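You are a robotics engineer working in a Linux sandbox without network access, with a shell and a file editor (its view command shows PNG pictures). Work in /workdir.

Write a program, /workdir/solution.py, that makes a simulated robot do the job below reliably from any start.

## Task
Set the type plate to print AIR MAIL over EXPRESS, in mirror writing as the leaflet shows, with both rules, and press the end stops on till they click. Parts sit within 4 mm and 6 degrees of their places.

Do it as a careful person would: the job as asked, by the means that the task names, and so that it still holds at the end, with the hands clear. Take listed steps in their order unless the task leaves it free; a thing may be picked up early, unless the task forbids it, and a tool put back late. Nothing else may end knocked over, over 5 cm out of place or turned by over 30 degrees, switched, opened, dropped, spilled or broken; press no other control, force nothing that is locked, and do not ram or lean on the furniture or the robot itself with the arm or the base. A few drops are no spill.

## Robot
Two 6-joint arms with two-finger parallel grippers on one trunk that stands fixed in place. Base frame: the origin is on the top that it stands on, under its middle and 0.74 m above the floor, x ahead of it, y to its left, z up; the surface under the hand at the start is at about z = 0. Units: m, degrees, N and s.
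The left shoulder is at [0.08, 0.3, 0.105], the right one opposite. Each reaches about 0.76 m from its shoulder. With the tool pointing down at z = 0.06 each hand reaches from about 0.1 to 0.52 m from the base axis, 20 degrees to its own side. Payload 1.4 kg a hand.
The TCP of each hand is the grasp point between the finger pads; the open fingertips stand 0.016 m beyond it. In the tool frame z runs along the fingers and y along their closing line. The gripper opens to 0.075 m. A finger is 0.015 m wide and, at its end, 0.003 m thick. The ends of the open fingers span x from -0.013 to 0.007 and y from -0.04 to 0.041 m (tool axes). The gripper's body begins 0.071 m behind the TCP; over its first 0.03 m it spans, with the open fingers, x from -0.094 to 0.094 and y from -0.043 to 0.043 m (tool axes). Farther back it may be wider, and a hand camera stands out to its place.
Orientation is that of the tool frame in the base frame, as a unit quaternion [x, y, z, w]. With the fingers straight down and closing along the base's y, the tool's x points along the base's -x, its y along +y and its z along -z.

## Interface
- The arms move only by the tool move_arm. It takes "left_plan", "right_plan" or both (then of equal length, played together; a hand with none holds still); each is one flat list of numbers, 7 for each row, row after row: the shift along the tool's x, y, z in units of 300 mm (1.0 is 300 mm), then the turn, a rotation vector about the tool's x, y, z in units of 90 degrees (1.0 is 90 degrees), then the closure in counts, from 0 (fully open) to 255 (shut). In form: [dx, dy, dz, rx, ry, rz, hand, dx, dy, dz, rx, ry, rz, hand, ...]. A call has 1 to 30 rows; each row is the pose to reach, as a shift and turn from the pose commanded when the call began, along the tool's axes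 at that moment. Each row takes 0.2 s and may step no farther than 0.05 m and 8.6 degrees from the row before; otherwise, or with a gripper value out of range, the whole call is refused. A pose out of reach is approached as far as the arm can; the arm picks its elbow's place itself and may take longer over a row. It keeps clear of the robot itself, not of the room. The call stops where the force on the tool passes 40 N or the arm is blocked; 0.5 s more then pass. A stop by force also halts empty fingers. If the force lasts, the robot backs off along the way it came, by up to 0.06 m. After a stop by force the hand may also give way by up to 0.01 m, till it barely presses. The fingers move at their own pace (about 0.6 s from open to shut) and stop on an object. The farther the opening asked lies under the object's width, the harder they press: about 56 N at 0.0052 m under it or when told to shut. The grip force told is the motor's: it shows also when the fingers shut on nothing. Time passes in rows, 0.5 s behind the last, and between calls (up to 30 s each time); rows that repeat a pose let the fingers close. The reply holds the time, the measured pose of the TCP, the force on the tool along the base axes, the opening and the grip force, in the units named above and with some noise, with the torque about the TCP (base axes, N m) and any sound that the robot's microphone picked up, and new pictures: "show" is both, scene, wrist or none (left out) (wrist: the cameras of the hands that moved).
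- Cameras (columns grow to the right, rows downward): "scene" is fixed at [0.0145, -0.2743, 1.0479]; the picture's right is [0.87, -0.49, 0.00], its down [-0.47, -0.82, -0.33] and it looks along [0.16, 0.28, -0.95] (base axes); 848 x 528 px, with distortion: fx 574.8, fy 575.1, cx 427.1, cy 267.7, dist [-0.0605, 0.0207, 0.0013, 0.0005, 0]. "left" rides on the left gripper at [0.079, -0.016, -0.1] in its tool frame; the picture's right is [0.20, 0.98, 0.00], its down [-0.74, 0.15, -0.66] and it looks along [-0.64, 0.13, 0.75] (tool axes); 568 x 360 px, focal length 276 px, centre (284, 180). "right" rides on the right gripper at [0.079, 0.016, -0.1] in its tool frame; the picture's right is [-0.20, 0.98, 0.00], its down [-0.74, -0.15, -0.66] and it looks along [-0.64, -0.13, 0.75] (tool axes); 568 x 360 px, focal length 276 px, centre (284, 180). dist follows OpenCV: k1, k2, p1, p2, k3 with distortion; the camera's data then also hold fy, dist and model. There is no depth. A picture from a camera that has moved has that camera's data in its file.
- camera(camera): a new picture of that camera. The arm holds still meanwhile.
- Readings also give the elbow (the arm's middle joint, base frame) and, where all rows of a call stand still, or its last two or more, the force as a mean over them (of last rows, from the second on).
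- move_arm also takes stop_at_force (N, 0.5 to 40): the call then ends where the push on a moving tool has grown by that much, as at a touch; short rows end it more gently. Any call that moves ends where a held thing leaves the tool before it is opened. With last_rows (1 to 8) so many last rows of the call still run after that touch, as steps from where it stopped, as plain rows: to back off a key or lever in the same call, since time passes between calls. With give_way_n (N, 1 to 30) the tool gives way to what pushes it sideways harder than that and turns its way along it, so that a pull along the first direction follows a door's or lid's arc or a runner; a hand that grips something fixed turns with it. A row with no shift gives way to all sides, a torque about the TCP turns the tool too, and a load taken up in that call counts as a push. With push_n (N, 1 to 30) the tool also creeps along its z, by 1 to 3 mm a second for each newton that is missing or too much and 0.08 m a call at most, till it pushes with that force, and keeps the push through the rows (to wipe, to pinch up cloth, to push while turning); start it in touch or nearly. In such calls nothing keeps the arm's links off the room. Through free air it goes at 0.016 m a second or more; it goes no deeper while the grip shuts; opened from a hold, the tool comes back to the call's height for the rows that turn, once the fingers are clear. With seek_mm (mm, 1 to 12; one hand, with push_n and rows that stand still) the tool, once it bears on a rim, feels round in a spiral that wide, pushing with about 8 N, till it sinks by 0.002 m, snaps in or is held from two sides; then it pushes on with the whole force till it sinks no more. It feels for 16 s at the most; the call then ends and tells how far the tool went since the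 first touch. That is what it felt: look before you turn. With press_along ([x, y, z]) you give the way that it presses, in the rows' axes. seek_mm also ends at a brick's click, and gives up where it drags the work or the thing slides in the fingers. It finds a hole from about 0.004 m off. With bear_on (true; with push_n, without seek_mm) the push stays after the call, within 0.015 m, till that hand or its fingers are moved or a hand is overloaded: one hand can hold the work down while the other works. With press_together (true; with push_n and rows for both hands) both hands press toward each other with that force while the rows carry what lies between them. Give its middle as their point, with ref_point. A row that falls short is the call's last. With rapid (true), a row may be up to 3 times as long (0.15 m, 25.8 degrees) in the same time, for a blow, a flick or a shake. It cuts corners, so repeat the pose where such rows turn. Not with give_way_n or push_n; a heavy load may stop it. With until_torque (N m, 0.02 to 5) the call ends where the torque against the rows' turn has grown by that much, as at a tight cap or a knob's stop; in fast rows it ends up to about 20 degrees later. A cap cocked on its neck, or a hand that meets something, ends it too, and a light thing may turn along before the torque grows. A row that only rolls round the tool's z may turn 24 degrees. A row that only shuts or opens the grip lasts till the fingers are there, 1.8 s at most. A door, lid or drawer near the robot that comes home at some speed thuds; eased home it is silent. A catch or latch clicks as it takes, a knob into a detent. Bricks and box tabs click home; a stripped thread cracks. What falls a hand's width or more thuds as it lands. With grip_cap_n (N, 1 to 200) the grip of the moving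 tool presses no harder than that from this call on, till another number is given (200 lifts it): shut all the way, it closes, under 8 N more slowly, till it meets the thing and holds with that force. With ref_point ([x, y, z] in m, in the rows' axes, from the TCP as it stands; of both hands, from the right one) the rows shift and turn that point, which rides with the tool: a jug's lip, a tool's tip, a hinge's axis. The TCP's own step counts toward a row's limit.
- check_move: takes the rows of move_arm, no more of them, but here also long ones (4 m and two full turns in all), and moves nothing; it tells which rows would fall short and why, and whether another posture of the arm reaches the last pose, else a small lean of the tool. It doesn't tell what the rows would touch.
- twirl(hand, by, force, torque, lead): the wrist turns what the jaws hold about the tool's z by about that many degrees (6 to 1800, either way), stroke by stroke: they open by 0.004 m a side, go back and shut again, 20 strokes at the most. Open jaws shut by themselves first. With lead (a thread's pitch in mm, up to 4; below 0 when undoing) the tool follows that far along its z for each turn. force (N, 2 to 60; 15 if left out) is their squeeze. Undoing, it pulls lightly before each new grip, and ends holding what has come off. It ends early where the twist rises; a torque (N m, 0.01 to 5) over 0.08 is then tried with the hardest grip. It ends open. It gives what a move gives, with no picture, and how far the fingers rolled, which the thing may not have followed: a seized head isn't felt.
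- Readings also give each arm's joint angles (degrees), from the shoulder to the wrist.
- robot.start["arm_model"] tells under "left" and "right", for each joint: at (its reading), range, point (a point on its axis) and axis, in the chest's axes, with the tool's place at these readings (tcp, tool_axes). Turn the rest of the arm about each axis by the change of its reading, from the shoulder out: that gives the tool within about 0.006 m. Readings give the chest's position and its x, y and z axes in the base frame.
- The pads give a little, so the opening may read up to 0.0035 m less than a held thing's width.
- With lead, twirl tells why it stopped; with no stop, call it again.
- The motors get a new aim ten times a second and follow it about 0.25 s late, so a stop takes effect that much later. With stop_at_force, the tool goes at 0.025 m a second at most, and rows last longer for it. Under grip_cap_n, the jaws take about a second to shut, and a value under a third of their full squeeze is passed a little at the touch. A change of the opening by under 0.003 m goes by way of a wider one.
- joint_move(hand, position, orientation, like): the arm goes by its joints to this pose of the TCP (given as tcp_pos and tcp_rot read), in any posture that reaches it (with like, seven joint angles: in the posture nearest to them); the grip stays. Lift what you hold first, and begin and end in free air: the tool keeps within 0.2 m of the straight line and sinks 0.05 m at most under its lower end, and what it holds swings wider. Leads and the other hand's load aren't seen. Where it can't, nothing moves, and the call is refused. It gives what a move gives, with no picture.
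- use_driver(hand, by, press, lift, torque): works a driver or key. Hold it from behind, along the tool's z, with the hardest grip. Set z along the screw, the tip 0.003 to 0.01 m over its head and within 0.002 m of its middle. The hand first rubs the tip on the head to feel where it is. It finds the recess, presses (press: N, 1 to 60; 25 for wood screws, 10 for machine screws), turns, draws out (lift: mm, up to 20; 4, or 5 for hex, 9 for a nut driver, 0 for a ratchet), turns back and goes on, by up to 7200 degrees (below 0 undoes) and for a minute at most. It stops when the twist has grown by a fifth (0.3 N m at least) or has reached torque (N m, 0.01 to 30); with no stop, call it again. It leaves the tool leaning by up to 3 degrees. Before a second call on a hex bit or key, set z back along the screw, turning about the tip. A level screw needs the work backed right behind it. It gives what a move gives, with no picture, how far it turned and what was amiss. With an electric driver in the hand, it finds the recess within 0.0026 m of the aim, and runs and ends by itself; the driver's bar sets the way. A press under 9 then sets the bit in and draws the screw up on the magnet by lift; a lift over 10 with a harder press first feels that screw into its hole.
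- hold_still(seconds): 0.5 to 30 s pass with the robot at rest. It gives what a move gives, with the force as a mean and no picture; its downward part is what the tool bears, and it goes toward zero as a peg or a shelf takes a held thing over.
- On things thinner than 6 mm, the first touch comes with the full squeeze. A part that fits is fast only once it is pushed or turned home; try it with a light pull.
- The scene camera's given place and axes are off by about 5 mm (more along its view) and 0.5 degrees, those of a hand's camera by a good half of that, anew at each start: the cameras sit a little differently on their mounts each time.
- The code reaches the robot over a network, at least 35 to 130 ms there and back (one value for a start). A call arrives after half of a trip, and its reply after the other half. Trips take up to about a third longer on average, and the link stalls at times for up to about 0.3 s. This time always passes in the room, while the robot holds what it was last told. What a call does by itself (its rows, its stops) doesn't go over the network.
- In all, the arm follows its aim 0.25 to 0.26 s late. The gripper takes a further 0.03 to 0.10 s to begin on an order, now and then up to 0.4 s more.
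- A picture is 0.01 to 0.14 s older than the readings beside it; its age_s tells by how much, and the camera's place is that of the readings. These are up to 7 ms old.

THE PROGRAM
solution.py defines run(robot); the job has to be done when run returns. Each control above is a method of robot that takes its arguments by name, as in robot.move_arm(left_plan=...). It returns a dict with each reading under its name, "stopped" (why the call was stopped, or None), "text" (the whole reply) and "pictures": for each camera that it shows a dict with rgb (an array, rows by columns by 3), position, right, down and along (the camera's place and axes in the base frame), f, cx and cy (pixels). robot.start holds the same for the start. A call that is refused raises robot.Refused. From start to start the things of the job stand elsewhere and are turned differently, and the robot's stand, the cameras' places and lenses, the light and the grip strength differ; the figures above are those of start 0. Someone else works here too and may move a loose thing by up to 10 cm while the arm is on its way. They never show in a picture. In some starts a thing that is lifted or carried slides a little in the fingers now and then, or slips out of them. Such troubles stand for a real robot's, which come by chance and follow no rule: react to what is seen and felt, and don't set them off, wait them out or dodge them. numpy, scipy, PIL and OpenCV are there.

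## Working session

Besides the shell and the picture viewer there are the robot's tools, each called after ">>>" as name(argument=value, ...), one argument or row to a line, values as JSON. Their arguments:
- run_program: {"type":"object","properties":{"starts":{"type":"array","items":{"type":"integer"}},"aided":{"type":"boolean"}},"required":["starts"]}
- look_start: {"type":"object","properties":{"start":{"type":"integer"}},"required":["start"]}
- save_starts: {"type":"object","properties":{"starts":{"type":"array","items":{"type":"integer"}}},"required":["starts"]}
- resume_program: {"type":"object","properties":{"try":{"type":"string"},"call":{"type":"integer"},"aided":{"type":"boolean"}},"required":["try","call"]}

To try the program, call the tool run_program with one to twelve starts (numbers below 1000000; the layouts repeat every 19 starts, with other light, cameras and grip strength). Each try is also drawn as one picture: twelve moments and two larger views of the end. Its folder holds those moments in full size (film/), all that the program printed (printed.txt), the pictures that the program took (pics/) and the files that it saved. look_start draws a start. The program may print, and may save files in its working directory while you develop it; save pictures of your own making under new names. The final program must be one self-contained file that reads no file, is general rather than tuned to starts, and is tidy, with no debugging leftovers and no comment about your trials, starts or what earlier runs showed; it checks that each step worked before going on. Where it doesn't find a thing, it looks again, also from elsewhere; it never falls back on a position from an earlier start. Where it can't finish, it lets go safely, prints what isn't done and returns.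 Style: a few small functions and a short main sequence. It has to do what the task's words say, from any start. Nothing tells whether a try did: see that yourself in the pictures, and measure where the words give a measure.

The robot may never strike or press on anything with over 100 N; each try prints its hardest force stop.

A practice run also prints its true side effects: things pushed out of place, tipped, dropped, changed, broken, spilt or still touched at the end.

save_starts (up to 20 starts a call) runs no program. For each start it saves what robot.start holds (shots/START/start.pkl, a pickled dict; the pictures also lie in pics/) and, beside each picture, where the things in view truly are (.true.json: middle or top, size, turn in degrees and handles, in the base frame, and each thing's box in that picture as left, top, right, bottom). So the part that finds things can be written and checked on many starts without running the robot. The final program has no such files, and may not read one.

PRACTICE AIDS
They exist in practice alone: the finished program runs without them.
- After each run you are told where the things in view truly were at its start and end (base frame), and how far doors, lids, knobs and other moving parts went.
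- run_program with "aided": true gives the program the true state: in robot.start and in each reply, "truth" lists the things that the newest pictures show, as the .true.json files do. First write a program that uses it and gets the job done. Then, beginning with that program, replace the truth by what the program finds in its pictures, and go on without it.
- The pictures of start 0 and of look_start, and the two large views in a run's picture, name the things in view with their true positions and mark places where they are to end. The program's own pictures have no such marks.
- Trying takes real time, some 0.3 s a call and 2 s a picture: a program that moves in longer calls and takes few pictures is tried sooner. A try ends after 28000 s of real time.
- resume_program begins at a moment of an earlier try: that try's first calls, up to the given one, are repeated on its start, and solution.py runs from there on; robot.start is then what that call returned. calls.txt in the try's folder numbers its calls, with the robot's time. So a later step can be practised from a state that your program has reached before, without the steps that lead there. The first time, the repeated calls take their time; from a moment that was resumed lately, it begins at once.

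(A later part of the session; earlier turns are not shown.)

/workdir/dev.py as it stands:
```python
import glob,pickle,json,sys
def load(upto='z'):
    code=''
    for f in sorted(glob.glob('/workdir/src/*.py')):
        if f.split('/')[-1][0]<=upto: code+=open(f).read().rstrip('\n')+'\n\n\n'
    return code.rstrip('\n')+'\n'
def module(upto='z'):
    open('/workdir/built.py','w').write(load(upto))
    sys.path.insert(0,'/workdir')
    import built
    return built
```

```bash
cd /workdir && ls && wc -l src/*.py && cat build.py && cat src/a_geom.py src/b_kin.py
```

```text
__pycache__
build.py
built.py
cal0.pkl
cal10.pkl
cal5.pkl
dev.py
e1.py
ed.py
exp.py
exp2.py
glyphs.pkl
mont.py
o0.txt
o10.txt
o5.txt
pics
runs
shots
show.py
solution.py
src
start0
t1.py
t10.py
t11.py
t12.py
t13.py
t14.py
t15.py
t16.py
t17.py
t18.py
t19.py
t2.py
t20.py
t21.py
t22.py
t23.py
t24.py
t25.py
t26.py
t27.py
t28.py
t29.py
t3.py
t30.py
t31.py
t4.py
t5.py
t6.py
t7.py
t8.py
t9.py
tr.sh
tracer.py
u.py
v
   84 src/a_geom.py
   55 src/b_kin.py
  150 src/c_view.py
  195 src/d_shapes.py
  207 src/e_find.py
  163 src/g_arm.py
  114 src/h_bench.py
  180 src/i_plan.py
  276 src/j_hand.py
  113 src/k_job.py
 1537 total
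import dev,sys,re,glob,base64
code=dev.load(); args=sys.argv[1:]
if 'final' in args:
    code=open('/workdir/header.txt').read()+re.sub(r'(?m)^ *trace\(.*\n','',code)
else:
    tail='''
_run,_place=run,Job.place
def run(robot): _run(_Count(robot))
def _p(self,kind,*a): _save(self,kind); return _place(self,kind,*a)
Job.place=_p
'''
    if args and args[0]=='resume':
        f=glob.glob(f'/workdir/runs/{args[1]}*/state_{int(args[2]):04d}*')[0]; args=args[3:]
        tail+=f"_STATE={base64.b64encode(open(f,'rb').read())!r}\ndef _init(self,robot): self.__dict__.update(_load(_STATE,robot).__dict__)\nJob.__init__=_init\nJob.prepare=lambda self:None\n"
    code=open('/workdir/tracer.py').read()+code+tail+'\n'.join(args)+'\n'
open('/workdir/solution.py','w').write(code); compile(code,'s','exec'); print(len(code.split('\n')),'lines')
import copy
import itertools
from dataclasses import dataclass, field
from functools import lru_cache

import cv2
import numpy as np
from scipy import ndimage
from scipy.spatial.transform import Rotation

MM = 0.001
DEG = np.pi / 180
UP = np.array([0.0, 0.0, 1.0])


# ---------------------------------------------------------------- geometry

def turn(vector):
    """Rotation matrix of a rotation vector."""
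    return cv2.Rodrigues(np.asarray(vector, float))[0]


def turn_vector(rotation):
    return Rotation.from_matrix(rotation).as_rotvec()


def pose(rotation=np.eye(3), place=(0, 0, 0)):
    out = np.eye(4)
    out[:3, :3], out[:3, 3] = rotation, place
    return out


def shift(x=0.0, y=0.0, z=0.0):
    return pose(place=(x, y, z))


def flat_pose(x, y, yaw, z=0.0):
    return pose(turn(UP * yaw), (x, y, z))


def raised(frames, height):
    return shift(z=height) @ frames


def levelled(frame, z=0.0):
    return flat_pose(*frame[:2, 3], yaw_of(frame), z)


def inv(frame):
    return pose(frame[:3, :3].T, -frame[:3, :3].T @ frame[:3, 3])


def apply(frame, points):
    """Points given in a frame, or a list of them given in each of a stack of frames."""
    if frame.ndim > 2:
        return points @ frame[..., :3, :3].swapaxes(-1, -2) + frame[..., None, :3, 3]
    return np.asarray(points) @ frame[:3, :3].T + frame[:3, 3]


def twist(six):
    """Pose of a shift followed by a rotation vector."""
    return pose(turn(six[3:]), six[:3])


def untwist(frame):
    return np.concatenate([frame[:3, 3], turn_vector(frame[:3, :3])])


def yaw_of(frame):
    return np.arctan2(frame[1, 0] - frame[0, 1], frame[0, 0] + frame[1, 1])


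def wrap(angle, period=2 * np.pi):
    return (angle + period / 2) % period - period / 2


def unit(vectors):
    return vectors / (np.linalg.norm(vectors, axis=-1, keepdims=True) + 1e-12)


def blend(a, b, share):
    """Pose that lies the given share of the way from a to b."""
    rotation = a[:3, :3] @ turn(share * turn_vector(a[:3, :3].T @ b[:3, :3]))
    return pose(rotation, a[:3, 3] + share * (b[:3, 3] - a[:3, 3]))
# ---------------------------------------------------------------- arm kinematics

SIDES = {"left": 1, "right": -1}
TOOL_AXES = np.array([[0.0, 0, 1], [0, 1, 0], [-1, 0, 0]])
UPPER_ARM, FOREARM, WRIST_LINK = 0.264, np.array([0.245, 0, 0.06]), 0.074
TOOL_OFFSET = np.array([0.1663, 0, -0.044])
JOINT_AXES = np.eye(3)[[2, 1, 1, 1, 2, 0]]
JOINT_LOW = np.radians([-145, -85, -72, -86, -85, -115])
JOINT_HIGH = np.radians([145, 115, 82, 86, 85, 115])


def arm_root(side):
    return np.array([0.06, 0.3 * side, 0.105])


def link_frames(side, joints):
    """Frames of the six links, then that of the TCP."""
    offsets = [arm_root(side), (0.02, 0, 0), (0, 0, UPPER_ARM), FOREARM, (WRIST_LINK, 0, 0), (0, 0, 0)]
    frames = [np.eye(4)]
    for offset, axis, angle in zip(offsets, JOINT_AXES, joints):
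        frames.append(frames[-1] @ pose(turn(axis * angle), offset))
    return frames[1:] + [frames[-1] @ pose(TOOL_AXES, TOOL_OFFSET)]


def forward(side, joints):
    return link_frames(side, joints)[-1]


def inverse(side, tools):
    """Elbow-up joint angles for one tool pose or a stack of them; the elbow is straight where it is too far."""
    axes = tools[..., :3, :3] @ TOOL_AXES.T
    wrist = tools[..., :3, 3] - axes @ TOOL_OFFSET - arm_root(side)
    swing = np.arctan2(wrist[..., 1], wrist[..., 0])
    cos, sin = np.cos(swing)[..., None], np.sin(swing)[..., None]
    ahead = cos * axes[..., 0, :] + sin * axes[..., 1, :]
    across = cos * axes[..., 1, :] - sin * axes[..., 0, :]
    pitch = np.arctan2(-axes[..., 2, 0], ahead[..., 0])
    out = np.hypot(wrist[..., 0], wrist[..., 1]) - 0.02 - WRIST_LINK * np.cos(pitch)
    up = wrist[..., 2] + WRIST_LINK * np.sin(pitch)
    forearm = np.linalg.norm(FOREARM)
    bend = np.arccos(np.clip((out ** 2 + up ** 2 - UPPER_ARM ** 2 - forearm ** 2) / (2 * UPPER_ARM * forearm), -1, 1))
    shoulder = np.arctan2(out, up) - np.arctan2(forearm * np.sin(bend), UPPER_ARM + forearm * np.cos(bend))
    elbow = bend - np.arctan2(FOREARM[0], FOREARM[2])
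    return np.stack([swing, shoulder, elbow, pitch - shoulder - elbow, np.arcsin(np.clip(across[..., 0], -1, 1)),
                     np.arctan2(-across[..., 2], across[..., 1])], -1)


def joint_room(joints):
    """Angle left to the nearest joint limit; negative beyond it."""
    return np.minimum(joints - JOINT_LOW, JOINT_HIGH - joints).min(-1)


def tool_pose(place, heading, lean=0.0, roll=0.0):
    """Fingers down with the camera looking toward heading, leant forward and then rolled sideways."""
    return pose(turn(UP * heading) @ turn((0, -lean, 0)) @ turn((roll, 0, 0)) @ np.diag([-1.0, 1, -1]), place)
```

```bash
cd /workdir && cat src/c_view.py src/d_shapes.py
```

```text
# ---------------------------------------------------------------- pictures and edge fitting

BRIGHT = np.array([1, 1, 1]) / 3
WARM = np.array([1, -0.5, -0.5])
RED = np.array([1, -1.6, 0.6])
NOT_GREEN = np.array([1, -2.0, 1])
TABLE_COLOUR = np.array([90.0, 117, 97])


def camera_pose(picture):
    axes = np.array([picture["right"], picture["down"], picture["along"]]).T
    return pose(Rotation.from_matrix(axes).as_matrix(), picture["position"])


def white_balance(picture):
    """Gains that give the green table its usual colour."""
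    rgb = cv2.blur(picture["rgb"], (9, 9)).reshape(-1, 3).astype(float)
    other = rgb @ NOT_GREEN
    return TABLE_COLOUR / np.median(rgb[other <= np.percentile(other, 10)], 0)


def sample(image, pixels):
    """Image values at fractional pixels; zero outside the image."""
    grid = np.clip(pixels, -99, 9999).astype(np.float32).reshape(len(pixels), -1, 2)
    return cv2.remap(image, grid, None, cv2.INTER_LINEAR).reshape(pixels.shape[:-1] + image.shape[2:])


class View:
    """A picture, the pose of its camera and a mask of the pixels that show the scene."""

    def __init__(self, picture, camera, gains=1.0):
        self.rgb = cv2.GaussianBlur((picture["rgb"] * gains).astype(np.float32), (0, 0), 0.6)
        self.camera = camera
        self.focal = np.array([picture["f"], picture.get("fy", picture["f"])])
        self.centre = np.array([picture["cx"], picture["cy"]]) - 0.5
        self.lens = np.array(picture.get("dist", np.zeros(5)), float)
        self.clear = np.ones(self.rgb.shape[:2], np.float32)

    def project(self, points):
        local = apply(inv(self.camera), points)
        depth = np.maximum(local[..., 2], 0.005)
        x, y = local[..., 0] / depth, local[..., 1] / depth
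        if self.lens.any():
            k1, k2, p1, p2, k3 = self.lens
            square = np.minimum(x * x + y * y, 2.0)
            gain = 1 + square * (k1 + square * (k2 + square * k3))
            x, y = (x * gain + 2 * p1 * x * y + p2 * (square + 2 * x * x),
                    y * gain + 2 * p2 * x * y + p1 * (square + 2 * y * y))
        return np.stack([x, y], -1) * self.focal + self.centre

    def on_level(self, pixels, height):
        """Points where the rays of these pixels meet a level plane."""
        flat = (np.reshape(pixels, (-1, 2)) - self.centre) / self.focal
        if self.lens.any():
            flat = cv2.undistortPoints(flat[:, None], np.eye(3), self.lens)[:, 0]
        rays = np.column_stack([flat, np.ones(len(flat))]) @ self.camera[:3, :3].T
        return self.camera[:3, 3] + rays * ((height - self.camera[2, 3]) / np.minimum(rays[:, 2:], -1e-3))

    def pixel_size(self, point):
        return np.linalg.norm(point - self.camera[:3, 3]) / self.focal[0]

    def outline(self, points):
        """Mask of the convex hull of these points."""
        hull = cv2.convexHull(np.round(np.clip(self.project(points), -3000, 3000) * 8).astype(np.int32))
        return cv2.fillConvexPoly(np.zeros(self.clear.shape, np.uint8), hull, 1, shift=3)

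    def without(self, bodies, margin=2):
        """The same view with these convex bodies masked out."""
        hidden = np.zeros(self.clear.shape, np.uint8)
        for body in bodies:
            hidden |= self.outline(body)
        other = copy.copy(self)
        other.clear = self.clear * (1 - cv2.dilate(hidden, np.ones((2 * margin + 1,) * 2, np.uint8)))
        return other


def edge(start, end, outward, contrast, step=4 * MM):
    """Rows of [middle, half span, outward, contrast]; the colour contrast falls toward outward."""
    start, end = np.asarray(start, float), np.asarray(end, float)
    count = max(1, round(np.linalg.norm(end - start) / step))
    middles = start + (np.arange(count)[:, None] + 0.5) / count * (end - start)
    rest = np.concatenate([(end - start) / count * 0.4, outward, contrast])
    return np.hstack([middles, np.tile(rest, (count, 1))])


def find_edges(view, frame, edges, reach):
    """For each visible edge piece: its row, the image normal, the pixel found and whether one was found."""
    points = apply(frame, edges[:, :3])
    middle = view.project(points)
    span = view.project(points + edges[:, 3:6] @ frame[:3, :3].T) - middle
    outward = view.project(points + edges[:, 6:9] @ frame[:3, :3].T * MM) - middle
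    normal = unit(span[:, ::-1] * [1, -1])
    normal *= np.sign((normal * outward).sum(1))[:, None]
    offsets = np.arange(-reach - 1, reach + 1.01, 0.5)
    grid = (middle[:, None, None] + offsets[:, None, None] * normal[:, None, None]
            + np.linspace(-1, 1, 5)[:, None] * span[:, None, None])
    clear = sample(view.clear, grid).min(2) > 0.99
    colours = sample(view.rgb, grid).mean(2)
    profile = (colours * edges[:, None, 9:12]).sum(2) / (colours.mean((1, 2))[:, None] + 15)
    fall = (profile[:, :-2] - profile[:, 2:]) * (clear[:, :-2] & clear[:, 2:])
    offsets = offsets[1:-1]
    best = np.argmax((fall * np.exp(-0.5 * (offsets / reach) ** 2))[:, 1:-1], 1) + 1
    before, peak, after = (fall[np.arange(len(edges)), best + k] for k in (-1, 0, 1))
    offset = offsets[best] + 0.25 * np.clip((after - before) / (2 * peak - before - after + 1e-9), -2, 2)
    found = (peak > 0.045) & (peak >= 0.9 * np.maximum(before, after)) & (before != 0) & (after != 0)
    seen = clear[:, np.abs(np.arange(clear.shape[1]) - clear.shape[1] // 2) <= 3].all(1)
    return edges[seen], normal[seen], (middle + offset[:, None] * normal)[seen], found[seen]


@dataclass
class Fit:
    """A fitted pose, the edge pieces that agree with it, their share, and their share along x or y if that is less."""
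    frame: np.ndarray
    information: np.ndarray
    hits: int
    share: float
    least_share: float

    def spread(self):
        """Standard deviations of the pose that the picture alone supports."""
        return np.sqrt(np.diag(np.linalg.inv(self.information + np.eye(6))))


def fit_edges(view, model, guess, leeway, reaches=(6, 4, 2.5, 2), start=None):
    """Move a model from its guessed pose till its edges lie on those in the picture.

    The leeway holds it back: six standard deviations in the model's frame, or their covariance.
    """
    frame = guess if start is None else start
    prior = np.linalg.inv(leeway if np.ndim(leeway) == 2 else np.diag(np.square(leeway)))
    for reach in reaches:
        edges, normal, target, found = find_edges(view, frame, model(apply(inv(frame), view.camera[:3, 3])), reach)
        if found.sum() < 6:
            return Fit(frame, np.zeros((6, 6)), 0, 0.0, 0.0)
        points, normal, target = edges[found, :3], normal[found], target[found]
        for _ in range(3):
            world = apply(frame, points)
            pixels = view.project(world)
            miss = ((pixels - target) * normal).sum(1)
            moved = view.project(world + 1e-5 * frame[:3, :3].T[:, None])
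            slope = ((moved - pixels) * normal).sum(2).T / 1e-5
            jacobian = np.hstack([slope, np.cross(points, slope)])
            weight = 1 / (1 + (miss / (0.25 * reach)) ** 2) / max(0.6, 0.25 * reach) ** 2
            information = jacobian.T @ (jacobian * weight[:, None])
            pull = jacobian.T @ (weight * miss) + prior @ untwist(inv(guess) @ frame)
            frame = frame @ twist(-np.linalg.solve(information + prior, pull))
    found[found] = np.abs(miss) < 0.9
    crosswise = np.abs(edges[:, 4]) > np.abs(edges[:, 3])
    shares = [found[group].mean() for group in (crosswise, ~crosswise) if group.sum() > 7]
    return Fit(frame, information, int(found.sum()), found.mean(), min(shares + [found.mean()]))
# ---------------------------------------------------------------- shapes of the parts, the plate and the hand

BODY, RELIEF, STROKE, BEVEL = 20 * MM, 23 * MM, 1.75 * MM, 0.3 * MM
BOWL = [(6.5, -10), (6.5, 10), (-3.3, 10), (-6.5, 7), (-6.5, 2), (-3.3, -0.8), (6.5, -0.8)]
GLYPHS = {
    "A": [[(-6.5, -10), (0, 10), (6.5, -10)], [(-4, -3.8), (4, -3.8)]],
    "E": [[(-6.5, 10), (6.5, 10), (6.5, -10), (-6.5, -10)], [(6.5, 0), (-3.5, 0)]],
    "I": [[(0, 10), (0, -10)], [(-3.3, 10), (3.3, 10)], [(-3.3, -10), (3.3, -10)]],
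    "L": [[(6.5, 10), (6.5, -10), (-6.5, -10)]],
    "M": [[(-6.5, -10), (-6.5, 10), (0, -3), (6.5, 10), (6.5, -10)]],
    "N": [[(6.5, -10), (6.5, 10), (-6.5, -10), (-6.5, 10)]],
    "P": [BOWL],
    "R": [BOWL, [(0, -0.8), (-6.5, -10)]],
    "S": [[(-6.5, 7), (-3.3, 10), (3.3, 10), (6.5, 7), (6.5, 3), (-6.5, -3), (-6.5, -7), (-3.3, -10), (3.3, -10),
           (6.5, -7)]],
    "T": [[(-6.5, 10), (6.5, 10)], [(0, 10), (0, -10)]],
    "X": [[(-6.5, -10), (6.5, 10)], [(6.5, -10), (-6.5, 10)]],
}
QUADRANTS = np.array([[1.0, -1, 0], [1, 1, 0], [-1, 1, 0], [-1, -1, 0]])
FACES = np.array([[1.0, 0, 0], [0, 1, 0], [-1, 0, 0], [0, -1, 0]])


def box(half_x, half_y, low, high):
    return np.vstack([QUADRANTS * [half_x, half_y, 0] + UP * z for z in (low, high)])


class Type:
    """A wooden block or rule with raised red strokes; its frame lies in the middle of its foot."""

    def __init__(self, half, lines, turns):
        self.half, self.turns = np.array(half) * MM, turns
        self.strokes = [np.array(pair) * MM for line in lines for pair in zip(line, line[1:])]
        self.corners = box(*self.half, 0, BODY)
        self.hull = box(*self.half, 0, RELIEF if lines else BODY)
        self.ink_edges = self.stroke_edges()

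    def ink_distance(self, points):
        distance = np.full(points.shape[:-1], 1.0)
        for a, b in self.strokes:
            along, local = unit(b - a), points[..., :2] - (a + b) / 2
            beyond = np.abs(local @ along) - np.linalg.norm(b - a) / 2 + 0.3 * MM
            distance = np.minimum(distance, np.maximum(beyond, np.abs(local @ [-along[1], along[0]])) - STROKE)
        return distance

    def stroke_edges(self):
        rows = [np.zeros((0, 12))]
        for a, b in self.strokes:
            a, b = np.append(a, RELIEF), np.append(b, RELIEF)
            for outward in np.cross(UP, unit(b - a)) * [[1], [-1]]:
                side = outward * (STROKE - BEVEL)
                rows.append(edge(a + side, b + side, outward, RED, self.half[0] / 10 + 3 * MM))
        rows = np.vstack(rows)
        return rows[self.ink_distance(rows[:, :3] + 1.6 * MM * rows[:, 6:9]) > 1.2 * MM]

    def behind_ink(self, points, eye):
        """Whether the raised strokes stand between these points on the shoulder and the eye."""
        sight = eye - points
        steps = sight * (RELIEF - BODY) / np.maximum(sight[:, 2:], 0.01)
        return self.ink_distance(points + np.linspace(0, 1, 5)[:, None, None] * steps).min(0) < 0.7 * MM

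    def edges(self, eye):
        """Edges that can be seen from this point."""
        foot, sides, shoulder = self.corners[:4] - QUADRANTS * [0.35 * MM, 0.1 * MM, 0], [], []
        facing = ((eye - foot) * FACES).sum(1) > 0
        for i, j in zip(range(4), (1, 2, 3, 0)):
            inset, step = unit(foot[j] - foot[i]) * 1.5 * MM, max(np.linalg.norm(foot[j] - foot[i]) / 24, 3.5 * MM)
            a, b, top = foot[i] + inset, foot[j] - inset, UP * BODY - FACES[i] * BEVEL
            if facing[i]:
                sides.append(edge(a, b, FACES[i] - UP, WARM, step))
                sides.append(edge(a + UP * (BODY - 3 * BEVEL), b + UP * (BODY - 3 * BEVEL), FACES[i] - UP, BRIGHT, 2 * step))
            else:
                shoulder.append(edge(a + top, b + top, FACES[i], WARM, step))
            if facing[i] != facing[j]:
                corner = foot[j] - (FACES[i] + FACES[j]) * BEVEL / 2
                sides.append(edge(corner + UP * 1.5 * MM, corner + UP * 18 * MM, FACES[i] + FACES[j], WARM, 2.5 * MM))
        shoulder, ink = np.vstack(shoulder), self.ink_edges.copy()
        toward = ((eye - ink[:, :3]) * ink[:, 6:9]).sum(1) > 0
        ink[toward, 2] = BODY
        beyond = ink[:, :3] + (eye - ink[:, :3]) * (BODY - ink[:, 2:3]) / np.maximum(eye[2] - ink[:, 2:3], 0.01)
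        covered = self.behind_ink(beyond + 1.6 * MM * ink[:, 6:9], eye)
        return np.vstack(sides + [shoulder[~self.behind_ink(shoulder[:, :3], eye)], ink[~covered]])


class EndStop:
    """A black cylinder with a hole underneath."""

    def __init__(self, radius, height):
        self.half, self.height, self.turns = np.array([radius, radius]), height, 12
        angles = np.arange(24) * np.pi / 12
        self.ring = np.column_stack([np.cos(angles), np.sin(angles), 0 * angles])
        self.hull = self.corners = np.vstack([self.ring * radius, self.ring * radius + UP * height])

    def edges(self, eye):
        radius, rows = self.half[0], []
        for outward in self.ring:
            rim, span = outward * radius, np.cross(UP, outward) * radius / 8
            facing = unit((eye - rim)[:2]) @ outward[:2]
            if facing > 0.15:
                rows.append(edge(rim - span, rim + span, outward - UP, -BRIGHT))
            elif facing < -0.15:
                rows.append(edge(rim - span + UP * self.height, rim + span + UP * self.height, outward, -BRIGHT))
        grazing = np.arccos(radius / max(np.linalg.norm(eye[:2]), 1.01 * radius))
        for sign in (1, -1):
            outward = turn(UP * sign * grazing) @ unit(eye * [1, 1, 0])
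            rim = outward * radius
            rows.append(edge(rim + UP * 2 * MM, rim + UP * (self.height - 2 * MM), outward, -BRIGHT))
        return np.vstack(rows)


SHAPES = {letter: Type((10, 14), lines, 2 if letter in "INSX" else 1) for letter, lines in GLYPHS.items()}
SHAPES["blank"] = Type((10, 14), [], 2)
SHAPES["rule"] = Type((80, 5), [[(-76.5, 0), (76.5, 0)]], 2)
SHAPES["stop"] = EndStop(10 * MM, 20 * MM)

# The plate's frame lies on the table under its middle: x along the lines, y toward the upper line.
PLATE_HALF, PLATE_TOP, PLATE_FLOOR = np.array([104, 82.1]) * MM, 15 * MM, 9 * MM
CHANNELS = np.array([[-94.3, 92.5, 26, 14.15], [-84.1, 82.4, -26, 14.15],
                     [-80.15, 80.15, 68, 5.1], [-80.15, 80.15, -68, 5.1]]) * MM
PINS = np.array([[-82.2, 26], [-72.0, -26]]) * MM
PITCH = 20.1 * MM
PLATE_HULL = box(*PLATE_HALF, 0, PLATE_TOP)


def plate_outline(eye):
    """The plate's outline against the table as seen from this point."""
    rows = []
    for i, outward in enumerate(FACES):
        a, b = PLATE_HULL[i], PLATE_HULL[(i + 1) % 4]
        lift, contrast = (0, NOT_GREEN - BRIGHT) if (eye - a) @ outward > 0 else (UP * PLATE_TOP, NOT_GREEN)
        rows.append(edge(a + lift, b + lift, outward, contrast, (6 + 3 * (i % 2)) * MM)[1:-1])
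    return np.vstack(rows)


def plate_edges(eye):
    """The plate's outline, and the upper and lower edges of the dark channel walls that face this point."""
    rows = [plate_outline(eye)]
    for left, right, middle, half in CHANNELS:
        corners = QUADRANTS * [(right - left) / 2, half, 0] + [(left + right) / 2, middle, 0]
        for i, outward in enumerate(FACES):
            a, b = corners[i], corners[(i + 1) % 4]
            inset = unit(b - a) * 2 * MM
            for z, way in ((PLATE_TOP - 0.75 * MM, UP), (PLATE_FLOOR - 0.45 * MM, -UP)):
                offset = UP * z + outward * way[2] * 0.25 * MM
                wall = edge(a + inset + offset, b - inset + offset, way, -BRIGHT, (4 + 6 * (i % 2)) * MM)
                sight = eye - wall[:, :3]
                slope = -(sight @ outward) / sight[:, 2]
                breadth = -(sight @ outward) / (sight ** 2).sum(1)
                open_floor = (way[2] > 0) | (i % 2 == 0) | (slope * 6 * MM < 2 * half - 3 * MM)
                rows.append(wall[(breadth > 1.3) & open_floor])
    return np.vstack(rows)


# Finger outline in the tool frame: x, distance outward from the pad, z.
FINGER_TIP, FINGER_KNEE, FINGER_ROOT, BACK_TIP, BACK_ROOT = np.array(
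    [[6.71, 2.59, 14.92], [6.96, 7.37, -12.27], [7.53, 23.76, -52.78], [-5.66, -0.33, 14.01], [-45.5, 1.48, -30.99]]) * MM
FINGER_HULLS = [np.array(points) * MM for points in (
    [[7, 2.6, 16], [7, -0.4, 16], [-5.5, -0.4, 16], [-5.5, 2.6, 16], [7, 7.4, -12], [7, 1, -12], [-29, 1, -12]],
    [[7, 7.4, -12], [7, 1, -12], [-29, 1, -12], [8, 25, -53], [8, 25, -75], [8, 2, -75], [-70, 2, -60], [-70, 25, -60]])]
PALM = box(0.045, 0.05, -0.1, -0.066) - [0.04, 0, 0]
CAMERA_HULL = box(0.055, 0.03, -0.135, -0.085) + [0.055, 0, 0]
FULL_OPENING, TIP_DEPTH = 75 * MM, 16 * MM


def on_finger(points, sign, opening):
    return points * [1, sign, 1] + [0, sign * opening / 2, 0]


def hand_bodies(opening):
    return [on_finger(hull, sign, opening) for hull in FINGER_HULLS for sign in (1, -1)] + [PALM]


def open_finger_edges(_eye):
    rows = []
    for sign in (1, -1):
        tip, knee, root, back_tip, back_root = on_finger(
            np.array([FINGER_TIP, FINGER_KNEE, FINGER_ROOT, BACK_TIP, BACK_ROOT]), sign, FULL_OPENING)
        rows += [edge(tip, knee, (0, sign, 0), -BRIGHT)[1:], edge(knee, root, (0, sign, 0), -BRIGHT)[1:-2],
                 edge(back_tip, back_root, (-0.3, -sign, 0.2), -BRIGHT)[1:-4]]
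    return np.vstack(rows)


def camera_mount(side):
    """Nominal pose of a hand's camera in the tool frame."""
    axes = [[0.2030 * side, -0.7387, -0.6427], [0.9792, 0.1536 * side, 0.1328 * side], [0, -0.6563, 0.7545]]
    return pose(Rotation.from_matrix(axes).as_matrix(), (0.0786, -0.0164 * side, -0.1001))


def arm_bodies(side, joints):
    """Rough convex hulls round the links of an arm."""
    frames = link_frames(side, joints)
    spine = [arm_root(side) - 0.08 * UP, frames[1][:3, 3], frames[2][:3, 3], apply(frames[2], (0.05, 0, 0.055)),
             frames[3][:3, 3], frames[4][:3, 3], apply(frames[5], (0.07, 0, 0))]
    knob = np.vstack([box(0.028, 0.028, -0.028, 0.028), 0.048 * np.eye(3), -0.048 * np.eye(3)])
    hand = hand_bodies(FULL_OPENING) + [CAMERA_HULL]
    return [np.vstack([knob + a, knob + b]) for a, b in zip(spine, spine[1:])] + [apply(frames[6], h) for h in hand]
```

```bash
cd /workdir && cat src/e_find.py src/g_arm.py
```

```text
# ---------------------------------------------------------------- finding things in a picture

BLOCK_KINDS = list(GLYPHS) + ["blank"]
YAWS = np.arange(72) * 5 * DEG
PATCH = np.stack(np.meshgrid(*[np.arange(-24, 25) * MM] * 2), -1)
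WINDOW = np.linalg.norm(PATCH, axis=-1) < 23 * MM
INK_SHARE = 1.25
HALF_TURN = flat_pose(0, 0, np.pi)
ON_TABLE = np.array([0.01, 0.01, 1e-5, 1e-4, 1e-4, 0.1])


@dataclass(eq=False)
class Part:
    """A loose part; a block's evidence tells how well each letter in each yaw has matched it."""
    kind: str
    frame: np.ndarray
    score: float = 1.0
    evidence: np.ndarray = None
    seen_close: bool = False
    failures: list = field(default_factory=list)
    regrips: int = 0

    @property
    def place(self):
        return self.frame[:3, 3]

    @property
    def shape(self):
        return SHAPES[self.kind]

    def alike(self):
        """All the frames in which it looks the same."""
        return np.array([self.frame @ flat_pose(0, 0, 2 * np.pi * k / self.shape.turns) for k in range(self.shape.turns)])

    def matches(self, other):
        same_sort = self.kind == other.kind or (self.kind in BLOCK_KINDS and other.kind in BLOCK_KINDS)
        return same_sort and np.linalg.norm(self.place - other.place) < 24 * MM

    def merge(self, other):
        """Take in a new sighting; a clear one that is at odds with the earlier ones replaces them."""
        yaw = yaw_of(other.frame)
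        if self.kind in BLOCK_KINDS:
            at_odds = other.evidence.flat[self.evidence.argmax()] < other.evidence.max() * (1 - 0.1 / other.score)
            self.evidence = other.evidence + (0 if at_odds and other.score > 0.92 else self.evidence)
            kind, turn_index = np.unravel_index(self.evidence.argmax(), self.evidence.shape)
            self.kind, yaw = BLOCK_KINDS[kind], YAWS[turn_index]
        change = 0 if self.kind == "stop" else wrap(yaw - yaw_of(self.frame), 2 * np.pi / self.shape.turns)
        self.frame = flat_pose(*other.place[:2], yaw_of(self.frame) + change, other.place[2])

    def put_at(self, frame):
        if self.kind in BLOCK_KINDS:
            self.evidence = np.roll(self.evidence, round((yaw_of(frame) - yaw_of(self.frame)) / YAWS[1]), 1)
        self.frame = frame


class Plan:
    """A picture redrawn from above, for one height."""

    def __init__(self, view, centre, half, step, height):
        self.step, self.origin = step, np.asarray(centre[:2]) - half
        axis = np.arange(0, 2 * half + step / 2, step)
        grid = np.stack(np.meshgrid(axis + self.origin[0], axis + self.origin[1], [height]), -1)[:, :, 0]
        pixels = view.project(grid)
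        ahead = (grid - view.camera[:3, 3]) @ view.camera[:3, 2] > 0.02
        self.rgb, self.clear = sample(view.rgb, pixels), (sample(view.clear, pixels) > 0.99) & ahead
        self.bright = self.rgb @ BRIGHT
        self.green = self.clear & (self.rgb @ NOT_GREEN < -0.22 * self.bright) & (self.bright > 35)
        self.warm = self.clear & (self.rgb @ WARM > 0.17 * self.bright + 3)

    def mean(self, mask, radius, inner=0.0):
        """Mean of a mask over a disc or ring round each cell."""
        count = int(radius / self.step)
        distance = np.hypot(*np.ogrid[-count:count + 1, -count:count + 1]) * self.step
        kernel = ((distance <= radius) & (distance >= inner)).astype(np.float32)
        return cv2.filter2D(mask.astype(np.float32), -1, kernel / kernel.sum())

    def peaks(self, score, least, apart):
        score = cv2.GaussianBlur(score.astype(np.float32), (0, 0), 1)
        cells = np.argwhere((score > least) & (score == ndimage.maximum_filter(score, int(apart / self.step) | 1)))
        return self.origin + cells[:, ::-1] * self.step


@lru_cache(maxsize=None)
def letter_faces():
    """One tall image of every letter's face in every turn."""
    turned = [PATCH @ turn(UP * yaw)[:2, :2] for yaw in YAWS]
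    return np.float32(np.vstack([np.clip(0.5 - SHAPES[kind].ink_distance(grid) / MM, 0, 1)
                                 for kind in BLOCK_KINDS for grid in turned]))


def ink_templates(eye, blur):
    """The letters with their red walls, seen from a point given from the block's foot."""
    slant = np.clip(-eye[:2] / eye[2] * (RELIEF - BODY) / MM, -8, 8)
    walls = cv2.line(np.zeros((17, 17), np.uint8), (8, 8), np.int32(np.round(8 + slant)).tolist(), 1)
    inks = cv2.GaussianBlur(cv2.dilate(letter_faces(), walls), (0, 0), blur)
    return inks.reshape(len(BLOCK_KINDS), len(YAWS), -1)[:, :, WINDOW.ravel()]


def outline_templates(eye, blur):
    """A block's outline at the height of the ink, seen from a point given from its foot, for each yaw."""
    masks = np.zeros((len(YAWS),) + WINDOW.shape, np.uint8)
    for mask, yaw in zip(masks, YAWS):
        corners = SHAPES["blank"].corners @ turn(UP * yaw).T
        level = corners + (eye - corners) * (RELIEF - corners[:, 2:]) / (eye[2] - corners[:, 2:])
        cv2.fillConvexPoly(mask, cv2.convexHull(np.int32((level[:, :2] * 0.97 / MM + 24) * 8)), 1, shift=3)
    return ndimage.gaussian_filter(np.float32(masks), (0, blur, blur))[:, WINDOW]


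def read_block(view, spot, foot=0.0):
    """The block near this spot: its letter and pose, by correlation with every letter in every turn."""
    centre = np.append(spot, foot)
    eye, blur = view.camera[:3, 3] - centre, float(np.clip(view.pixel_size(centre) / MM, 1, 2.5))
    outlines = outline_templates(eye, blur)
    templates = (INK_SHARE * ink_templates(eye, blur) + outlines).reshape(-1, outlines.shape[1])
    plan = Plan(view, spot, 31 * MM, MM, foot + RELIEF)
    red = np.float32(plan.rgb @ RED / np.sqrt(plan.bright + 20))
    values, weights = (np.lib.stride_tricks.sliding_window_view(image, WINDOW.shape)[..., WINDOW].reshape(225, -1)
                       for image in (red, np.float32(plan.clear)))

    def correlate(shifts):
        weight = weights[shifts] / (weights[shifts].sum(1, keepdims=True) + 1)
        centred = values[shifts] - (weight * values[shifts]).sum(1, keepdims=True)
        spread = weight @ (templates ** 2).T - (weight @ templates.T) ** 2
        return (weight * centred) @ templates.T / np.sqrt((weight * centred ** 2).sum(1)[:, None] * spread.clip(1e-3) + 1e-6)

    cells = np.argwhere(np.ones((15, 15)))
    coarse = np.flatnonzero((cells % 2 == 1).all(1))
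    near = np.flatnonzero(np.abs(cells - cells[coarse[correlate(coarse).max(1).argmax()]]).max(1) <= 2)
    scores = correlate(near).reshape(len(near), len(BLOCK_KINDS), len(YAWS))
    cell, kind, yaw = np.unravel_index(scores.argmax(), scores.shape)
    frame = flat_pose(*(spot + (cells[near[cell], ::-1] - 7) * MM), YAWS[yaw], foot)
    visible = weights[near[cell]].mean()
    trust = (unit(eye)[2] * visible ** 2) ** 2 / blur
    return Part(BLOCK_KINDS[kind], frame, scores.max() - 0.3 * (1 - visible), trust * scores.max(0))


def find_blocks(view, plan):
    score = plan.mean(plan.warm, 13 * MM) - plan.mean(plan.warm, 32 * MM, 24 * MM)
    alone = plan.mean(plan.green, 36 * MM, 26 * MM) > 0.3
    blocks = [read_block(view, spot) for spot in plan.peaks(score * alone, 0.55, 30 * MM)]
    return [block for block in blocks if block.score > 0.75]


def find_stops(view, plan):
    shade = plan.mean(plan.bright * plan.green, 34 * MM, 22 * MM) / (plan.mean(plan.green, 34 * MM, 22 * MM) + 0.01)
    dark = plan.clear & ~plan.green & ~plan.warm & (plan.bright < 0.95 * shade)
    score = plan.mean(dark, 11 * MM) - 2 * plan.mean(dark, 32 * MM, 22 * MM)
    alone = plan.mean(plan.green, 32 * MM, 22 * MM) > 0.6
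    stops = [Part("stop", flat_pose(*spot, 0)) for spot in plan.peaks(score * alone, 0.55, 30 * MM)]
    for stop in stops:
        stop.score = fit_edges(view, SHAPES["stop"].edges, stop.frame, ON_TABLE + [0, 0, 0.01, 0, 0, 0], (4, 3, 2)).share
    return [stop for stop in stops if stop.score > 0.6]


def find_rules(view, centre, half):
    plan = Plan(view, centre, half, 1.5 * MM, RELIEF)
    red = np.float32(plan.rgb @ RED / (plan.bright + 20))
    ridge = plan.warm & (red > 0.1) & (red - cv2.GaussianBlur(red, (0, 0), 3) > 0.06)
    lines = cv2.HoughLinesP(np.uint8(ridge), 1, 0.5 * DEG, 40, minLineLength=60, maxLineGap=3)
    rules = []
    for ends in [] if lines is None else plan.origin + lines.reshape(-1, 2, 2) * plan.step:
        along = unit(ends[1] - ends[0])
        offsets = np.arange(-140, 141)[:, None] * MM
        strip = (ends.mean(0) + offsets * along)[:, None] + np.array([[-25], [-2], [0], [2], [25]]) * MM * [-along[1], along[0]]
        warm, green = (sample(np.float32(mask), (strip - plan.origin) / plan.step) > 0.5 for mask in (plan.warm, plan.green))
        labels = ndimage.label(warm[:, 1:4].any(1))[0]
        run = labels == labels[140]
        middle = ends.mean(0) + offsets[run].mean() * along
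        fresh = all(np.linalg.norm(rule.place[:2] - middle) > 15 * MM for rule in rules)
        if 145 < run.sum() < 190 and green[run][:, [0, 4]].mean(0).min() > 0.4 and fresh:
            rules.append(Part("rule", flat_pose(*middle, np.arctan2(along[1], along[0]))))
    return rules


def find_parts(view, centre, half):
    """The loose parts that stand on the table round this point."""
    plan = Plan(view, centre, half, 2 * MM, 0.6 * BODY)
    rules = find_rules(view, centre, half)
    blocks = [block for block in find_blocks(view, plan)
              if all((np.abs(apply(inv(rule.frame), block.place)[:2]) > [0.09, 0.014]).any() for rule in rules)]
    return rules + blocks + find_stops(view, plan)


def nearest_half_turn(frame, like):
    return frame @ HALF_TURN if abs(wrap(yaw_of(frame) - yaw_of(like))) > np.pi / 2 else frame


def find_plate(view, centre, half):
    """A rough pose of the plate, but for half a turn, and how well it stands out: 2 at the best."""
    plan = Plan(view, centre, half, 5 * MM, PLATE_TOP / 2)
    evidence = np.float32(plan.clear & ~plan.green & (plan.bright < 190)) - plan.green
    grid = np.stack(np.meshgrid(*[np.arange(-32, 33) * plan.step] * 2), -1)
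    best = (-np.inf, None)
    for yaw in YAWS[:36]:
        outside = (np.abs(grid @ turn(UP * yaw)[:2, :2]) - PLATE_HALF).max(-1)
        inner, rim = outside < 0, (outside > 4 * MM) & (outside < 24 * MM)
        score = cv2.filter2D(evidence, -1, np.float32(inner / inner.sum() - rim / rim.sum()), borderType=cv2.BORDER_CONSTANT)
        row, column = np.unravel_index(score.argmax(), score.shape)
        if score.max() > best[0]:
            best = (score.max(), flat_pose(*(plan.origin + np.array([column, row]) * plan.step), yaw))
    return best[1], best[0]


def fit_plate(view, rough, leeway):
    """Fits of the plate from a rough pose: this way round, and turned by half a turn."""
    frame = fit_edges(view, plate_outline, rough, leeway, (16, 10, 6, 3)).frame
    return [fit_edges(view, plate_edges, start, leeway, (5, 3, 2)) for start in (frame, frame @ HALF_TURN)]
# ---------------------------------------------------------------- one arm

LINK_LOADS = [(1, 1.0, (0, 0, 0.13)), (2, 0.8, (0.12, 0, 0.05)), (3, 0.4, (0.05, 0, 0.02)), (4, 0.35, (0.02, 0, 0)),
              (5, 0.6, (0.08, 0, -0.01))]
PLAY = np.array([0.18, 0.1, 0.1, 0.25, 0.2, 0.2]) * DEG


def gravity_torques(side, joints):
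    frames, torques = link_frames(side, joints), np.zeros(6)
    axes = np.array([frame[:3, :3] @ axis for frame, axis in zip(frames, JOINT_AXES)])
    origins = np.array([frame[:3, 3] for frame in frames[:6]])
    for link, mass, centre in LINK_LOADS:
        lever = apply(frames[link], centre) - origins
        torques += 9.8 * mass * (lever[:, 0] * axes[:, 1] - lever[:, 1] * axes[:, 0]) * (np.arange(6) <= link)
    return torques


class Calibration:
    """Kalman estimate of what lies between an arm's readings and its true pose: stand, joint zeros, sag and play."""

    def __init__(self, side):
        self.side = side
        self.state = np.concatenate([np.zeros(12), np.array([0, 0.05, 0.1, 0.3, 0.2, 0]) * DEG, np.zeros(6)])
        spread = np.concatenate([np.array([9, 9, 5]) * MM, np.array([0.4, 0.4, 0.8, 1.2, 1.5, 1.5, 3, 1.5, 2.5]) * DEG,
                                 np.array([0, 0.12, 0.15, 0.4, 0.4, 0]) * DEG, PLAY])
        self.covariance = np.diag(spread ** 2)

    def bend(self, joints, state):
        return state[6:12] + state[12:18] * gravity_torques(self.side, joints) + state[18:]

    def tool(self, joints, state=None):
        """The true pose of the tool at these readings."""
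        state = self.state if state is None else state
        return twist(state[:6]) @ forward(self.side, joints + self.bend(joints, state))

    def joints(self, tools):
        """The readings at which the tool truly has this pose, or these poses."""
        joints = inverse(self.side, inv(twist(self.state[:6])) @ tools)
        typical = np.median(joints.reshape(-1, 6), 0)
        return joints - self.bend(typical - self.state[6:12], self.state)

    def moved(self, change):
        """The play is taken up anew as the joints move."""
        keep = np.concatenate([np.ones(18), np.full(6, np.exp(-0.1 - np.abs(change).max() / (12 * DEG)))])
        self.state, self.covariance = self.state * keep, self.covariance * np.outer(keep, keep)
        self.covariance[18:, 18:] += np.diag(PLAY ** 2 * (1 - keep[18:] ** 2))

    def slopes(self, joints, frame):
        """How a thing seen at this pose would seem to move with each number of the state."""
        held = inv(self.tool(joints)) @ frame
        steps = np.eye(len(self.state)) * 1e-5
        return np.array([untwist(inv(frame) @ self.tool(joints, self.state + step) @ held) for step in steps]).T / 1e-5

    def spread(self, joints, frame):
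        slopes = self.slopes(joints, frame)
        return np.sqrt(np.diag(slopes @ self.covariance @ slopes.T))

    def learn(self, joints, fit, known, spread):
        """Learn from the fit of a thing whose pose is known within the spread, unless the two are at odds."""
        slopes, miss = self.slopes(joints, fit.frame), untwist(inv(fit.frame) @ known)
        noise = np.linalg.inv(fit.information + np.eye(6)) + np.diag(np.square(spread))
        total = np.linalg.inv(slopes @ self.covariance @ slopes.T + noise)
        if miss @ total @ miss > 30:
            return False
        gain = self.covariance @ slopes.T @ total
        self.state = self.state + gain @ miss
        self.covariance = self.covariance - gain @ slopes @ self.covariance
        return True


class Arm:
    """Moves one arm between true poses and keeps its latest readings and picture."""

    def __init__(self, robot, name):
        self.robot, self.name, self.side = robot, name, SIDES[name]
        self.calibration = Calibration(self.side)
        self.gains = white_balance(robot.start["pictures"][name])
        self.mount = camera_mount(self.side)
        self.joints, self.closure, self.adrift = None, 0, True
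        self.note(robot.start)
        self.command = forward(self.side, self.joints)

    def note(self, reply):
        self.reply, self.picture = reply, reply["pictures"].get(self.name)
        if self.picture:
            read = camera_pose(self.picture) @ inv(camera_mount(self.side))
        else:
            read = pose(Rotation.from_quat(self.read("tcp_rot")).as_matrix(), self.read("tcp_pos"))
        joints = inverse(self.side, read)
        if self.joints is not None:
            self.calibration.moved(joints - self.joints)
        self.joints = joints

    def read(self, quantity):
        return self.reply[f"{self.name}_{quantity}"]

    @property
    def tool(self):
        return self.calibration.tool(self.joints)

    def view(self):
        if not self.picture:
            self.picture = self.robot.camera(camera=self.name)["pictures"][self.name]
        tool = self.tool
        hand = [apply(tool, body) for body in hand_bodies(self.read("opening"))]
        return View(self.picture, tool @ self.mount, self.gains).without(hand, 3)

    def measure_mount(self):
        """Find the camera's place on the hand from the open fingers in its picture."""
        nominal = camera_mount(self.side)
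        fit = fit_edges(View(self.picture, nominal, self.gains), open_finger_edges, np.eye(4),
                        [0.003] * 3 + [0.004] * 3, (14, 10, 6, 4, 2.5))
        if fit.share > 0.6:
            self.mount = inv(fit.frame) @ nominal
        return fit.share > 0.6

    def anchor(self):
        """Make the commanded pose known by an absolute move; only in free air."""
        target = forward(self.side, np.clip(self.joints, JOINT_LOW, JOINT_HIGH))
        self.note(self.robot.joint_move(hand=self.name, position=target[:3, 3].tolist(), like=list(self.read("joint angles")),
                                        orientation=Rotation.from_matrix(target[:3, :3]).as_quat().tolist()))
        self.command, self.adrift = target, False

    def command_for(self, target, trim=False):
        """The pose to command for a true pose; with trim, the present lag is made up for."""
        lag = inverse(self.side, self.command) - self.joints if trim else 0
        return forward(self.side, np.clip(self.calibration.joints(target) + lag, JOINT_LOW, JOINT_HIGH))

    def send(self, commands, step=30 * MM, rest=0, look=False, **options):
        """Go through these commanded poses in short rows; False if the arm was stopped."""
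        poses = [self.command]
        for command in commands:
            start, way = poses[-1], untwist(inv(poses[-1]) @ command)
            count = int(max(np.linalg.norm(way[:3]) / step, np.linalg.norm(way[3:]) / (7.5 * DEG))) + 1
            poses += [blend(start, command, (k + 1) / count) for k in range(count)]
        poses = poses[1:] + poses[-1:] * rest
        while poses:
            batch, poses = poses[:30], poses[30:]
            rows = [np.append(untwist(inv(self.command) @ row) / np.repeat([0.3, np.pi / 2], 3), self.closure) for row in batch]
            show = "wrist" if look and not poses else "none"
            self.note(self.robot.move_arm(**{f"{self.name}_plan": np.ravel(rows).tolist()}, show=show, **options))
            self.command = batch[-1]
            halted = bool(self.reply["stopped"]) or "out of reach" in self.reply["text"]
            if halted or "push_n" in options:
                trace("stopped", self, self.reply["stopped"], self.read("wrist_force"))
                self.command, self.adrift = forward(self.side, self.joints), True
            if halted:
                return False
        return True

    def move(self, target, trim=False, **options):
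        return self.send([self.command_for(target, trim)], **options)

    def rise(self, height, **options):
        return self.send([raised(self.command, height)], **options)

    def open_to(self, opening):
        """Set the opening for the moves that follow."""
        self.closure = int(round(255 * np.clip(1 - opening / FULL_OPENING, 0, 1)))

    def grip(self, opening, **options):
        self.open_to(opening)
        return self.send([], rest=3, **options)
```

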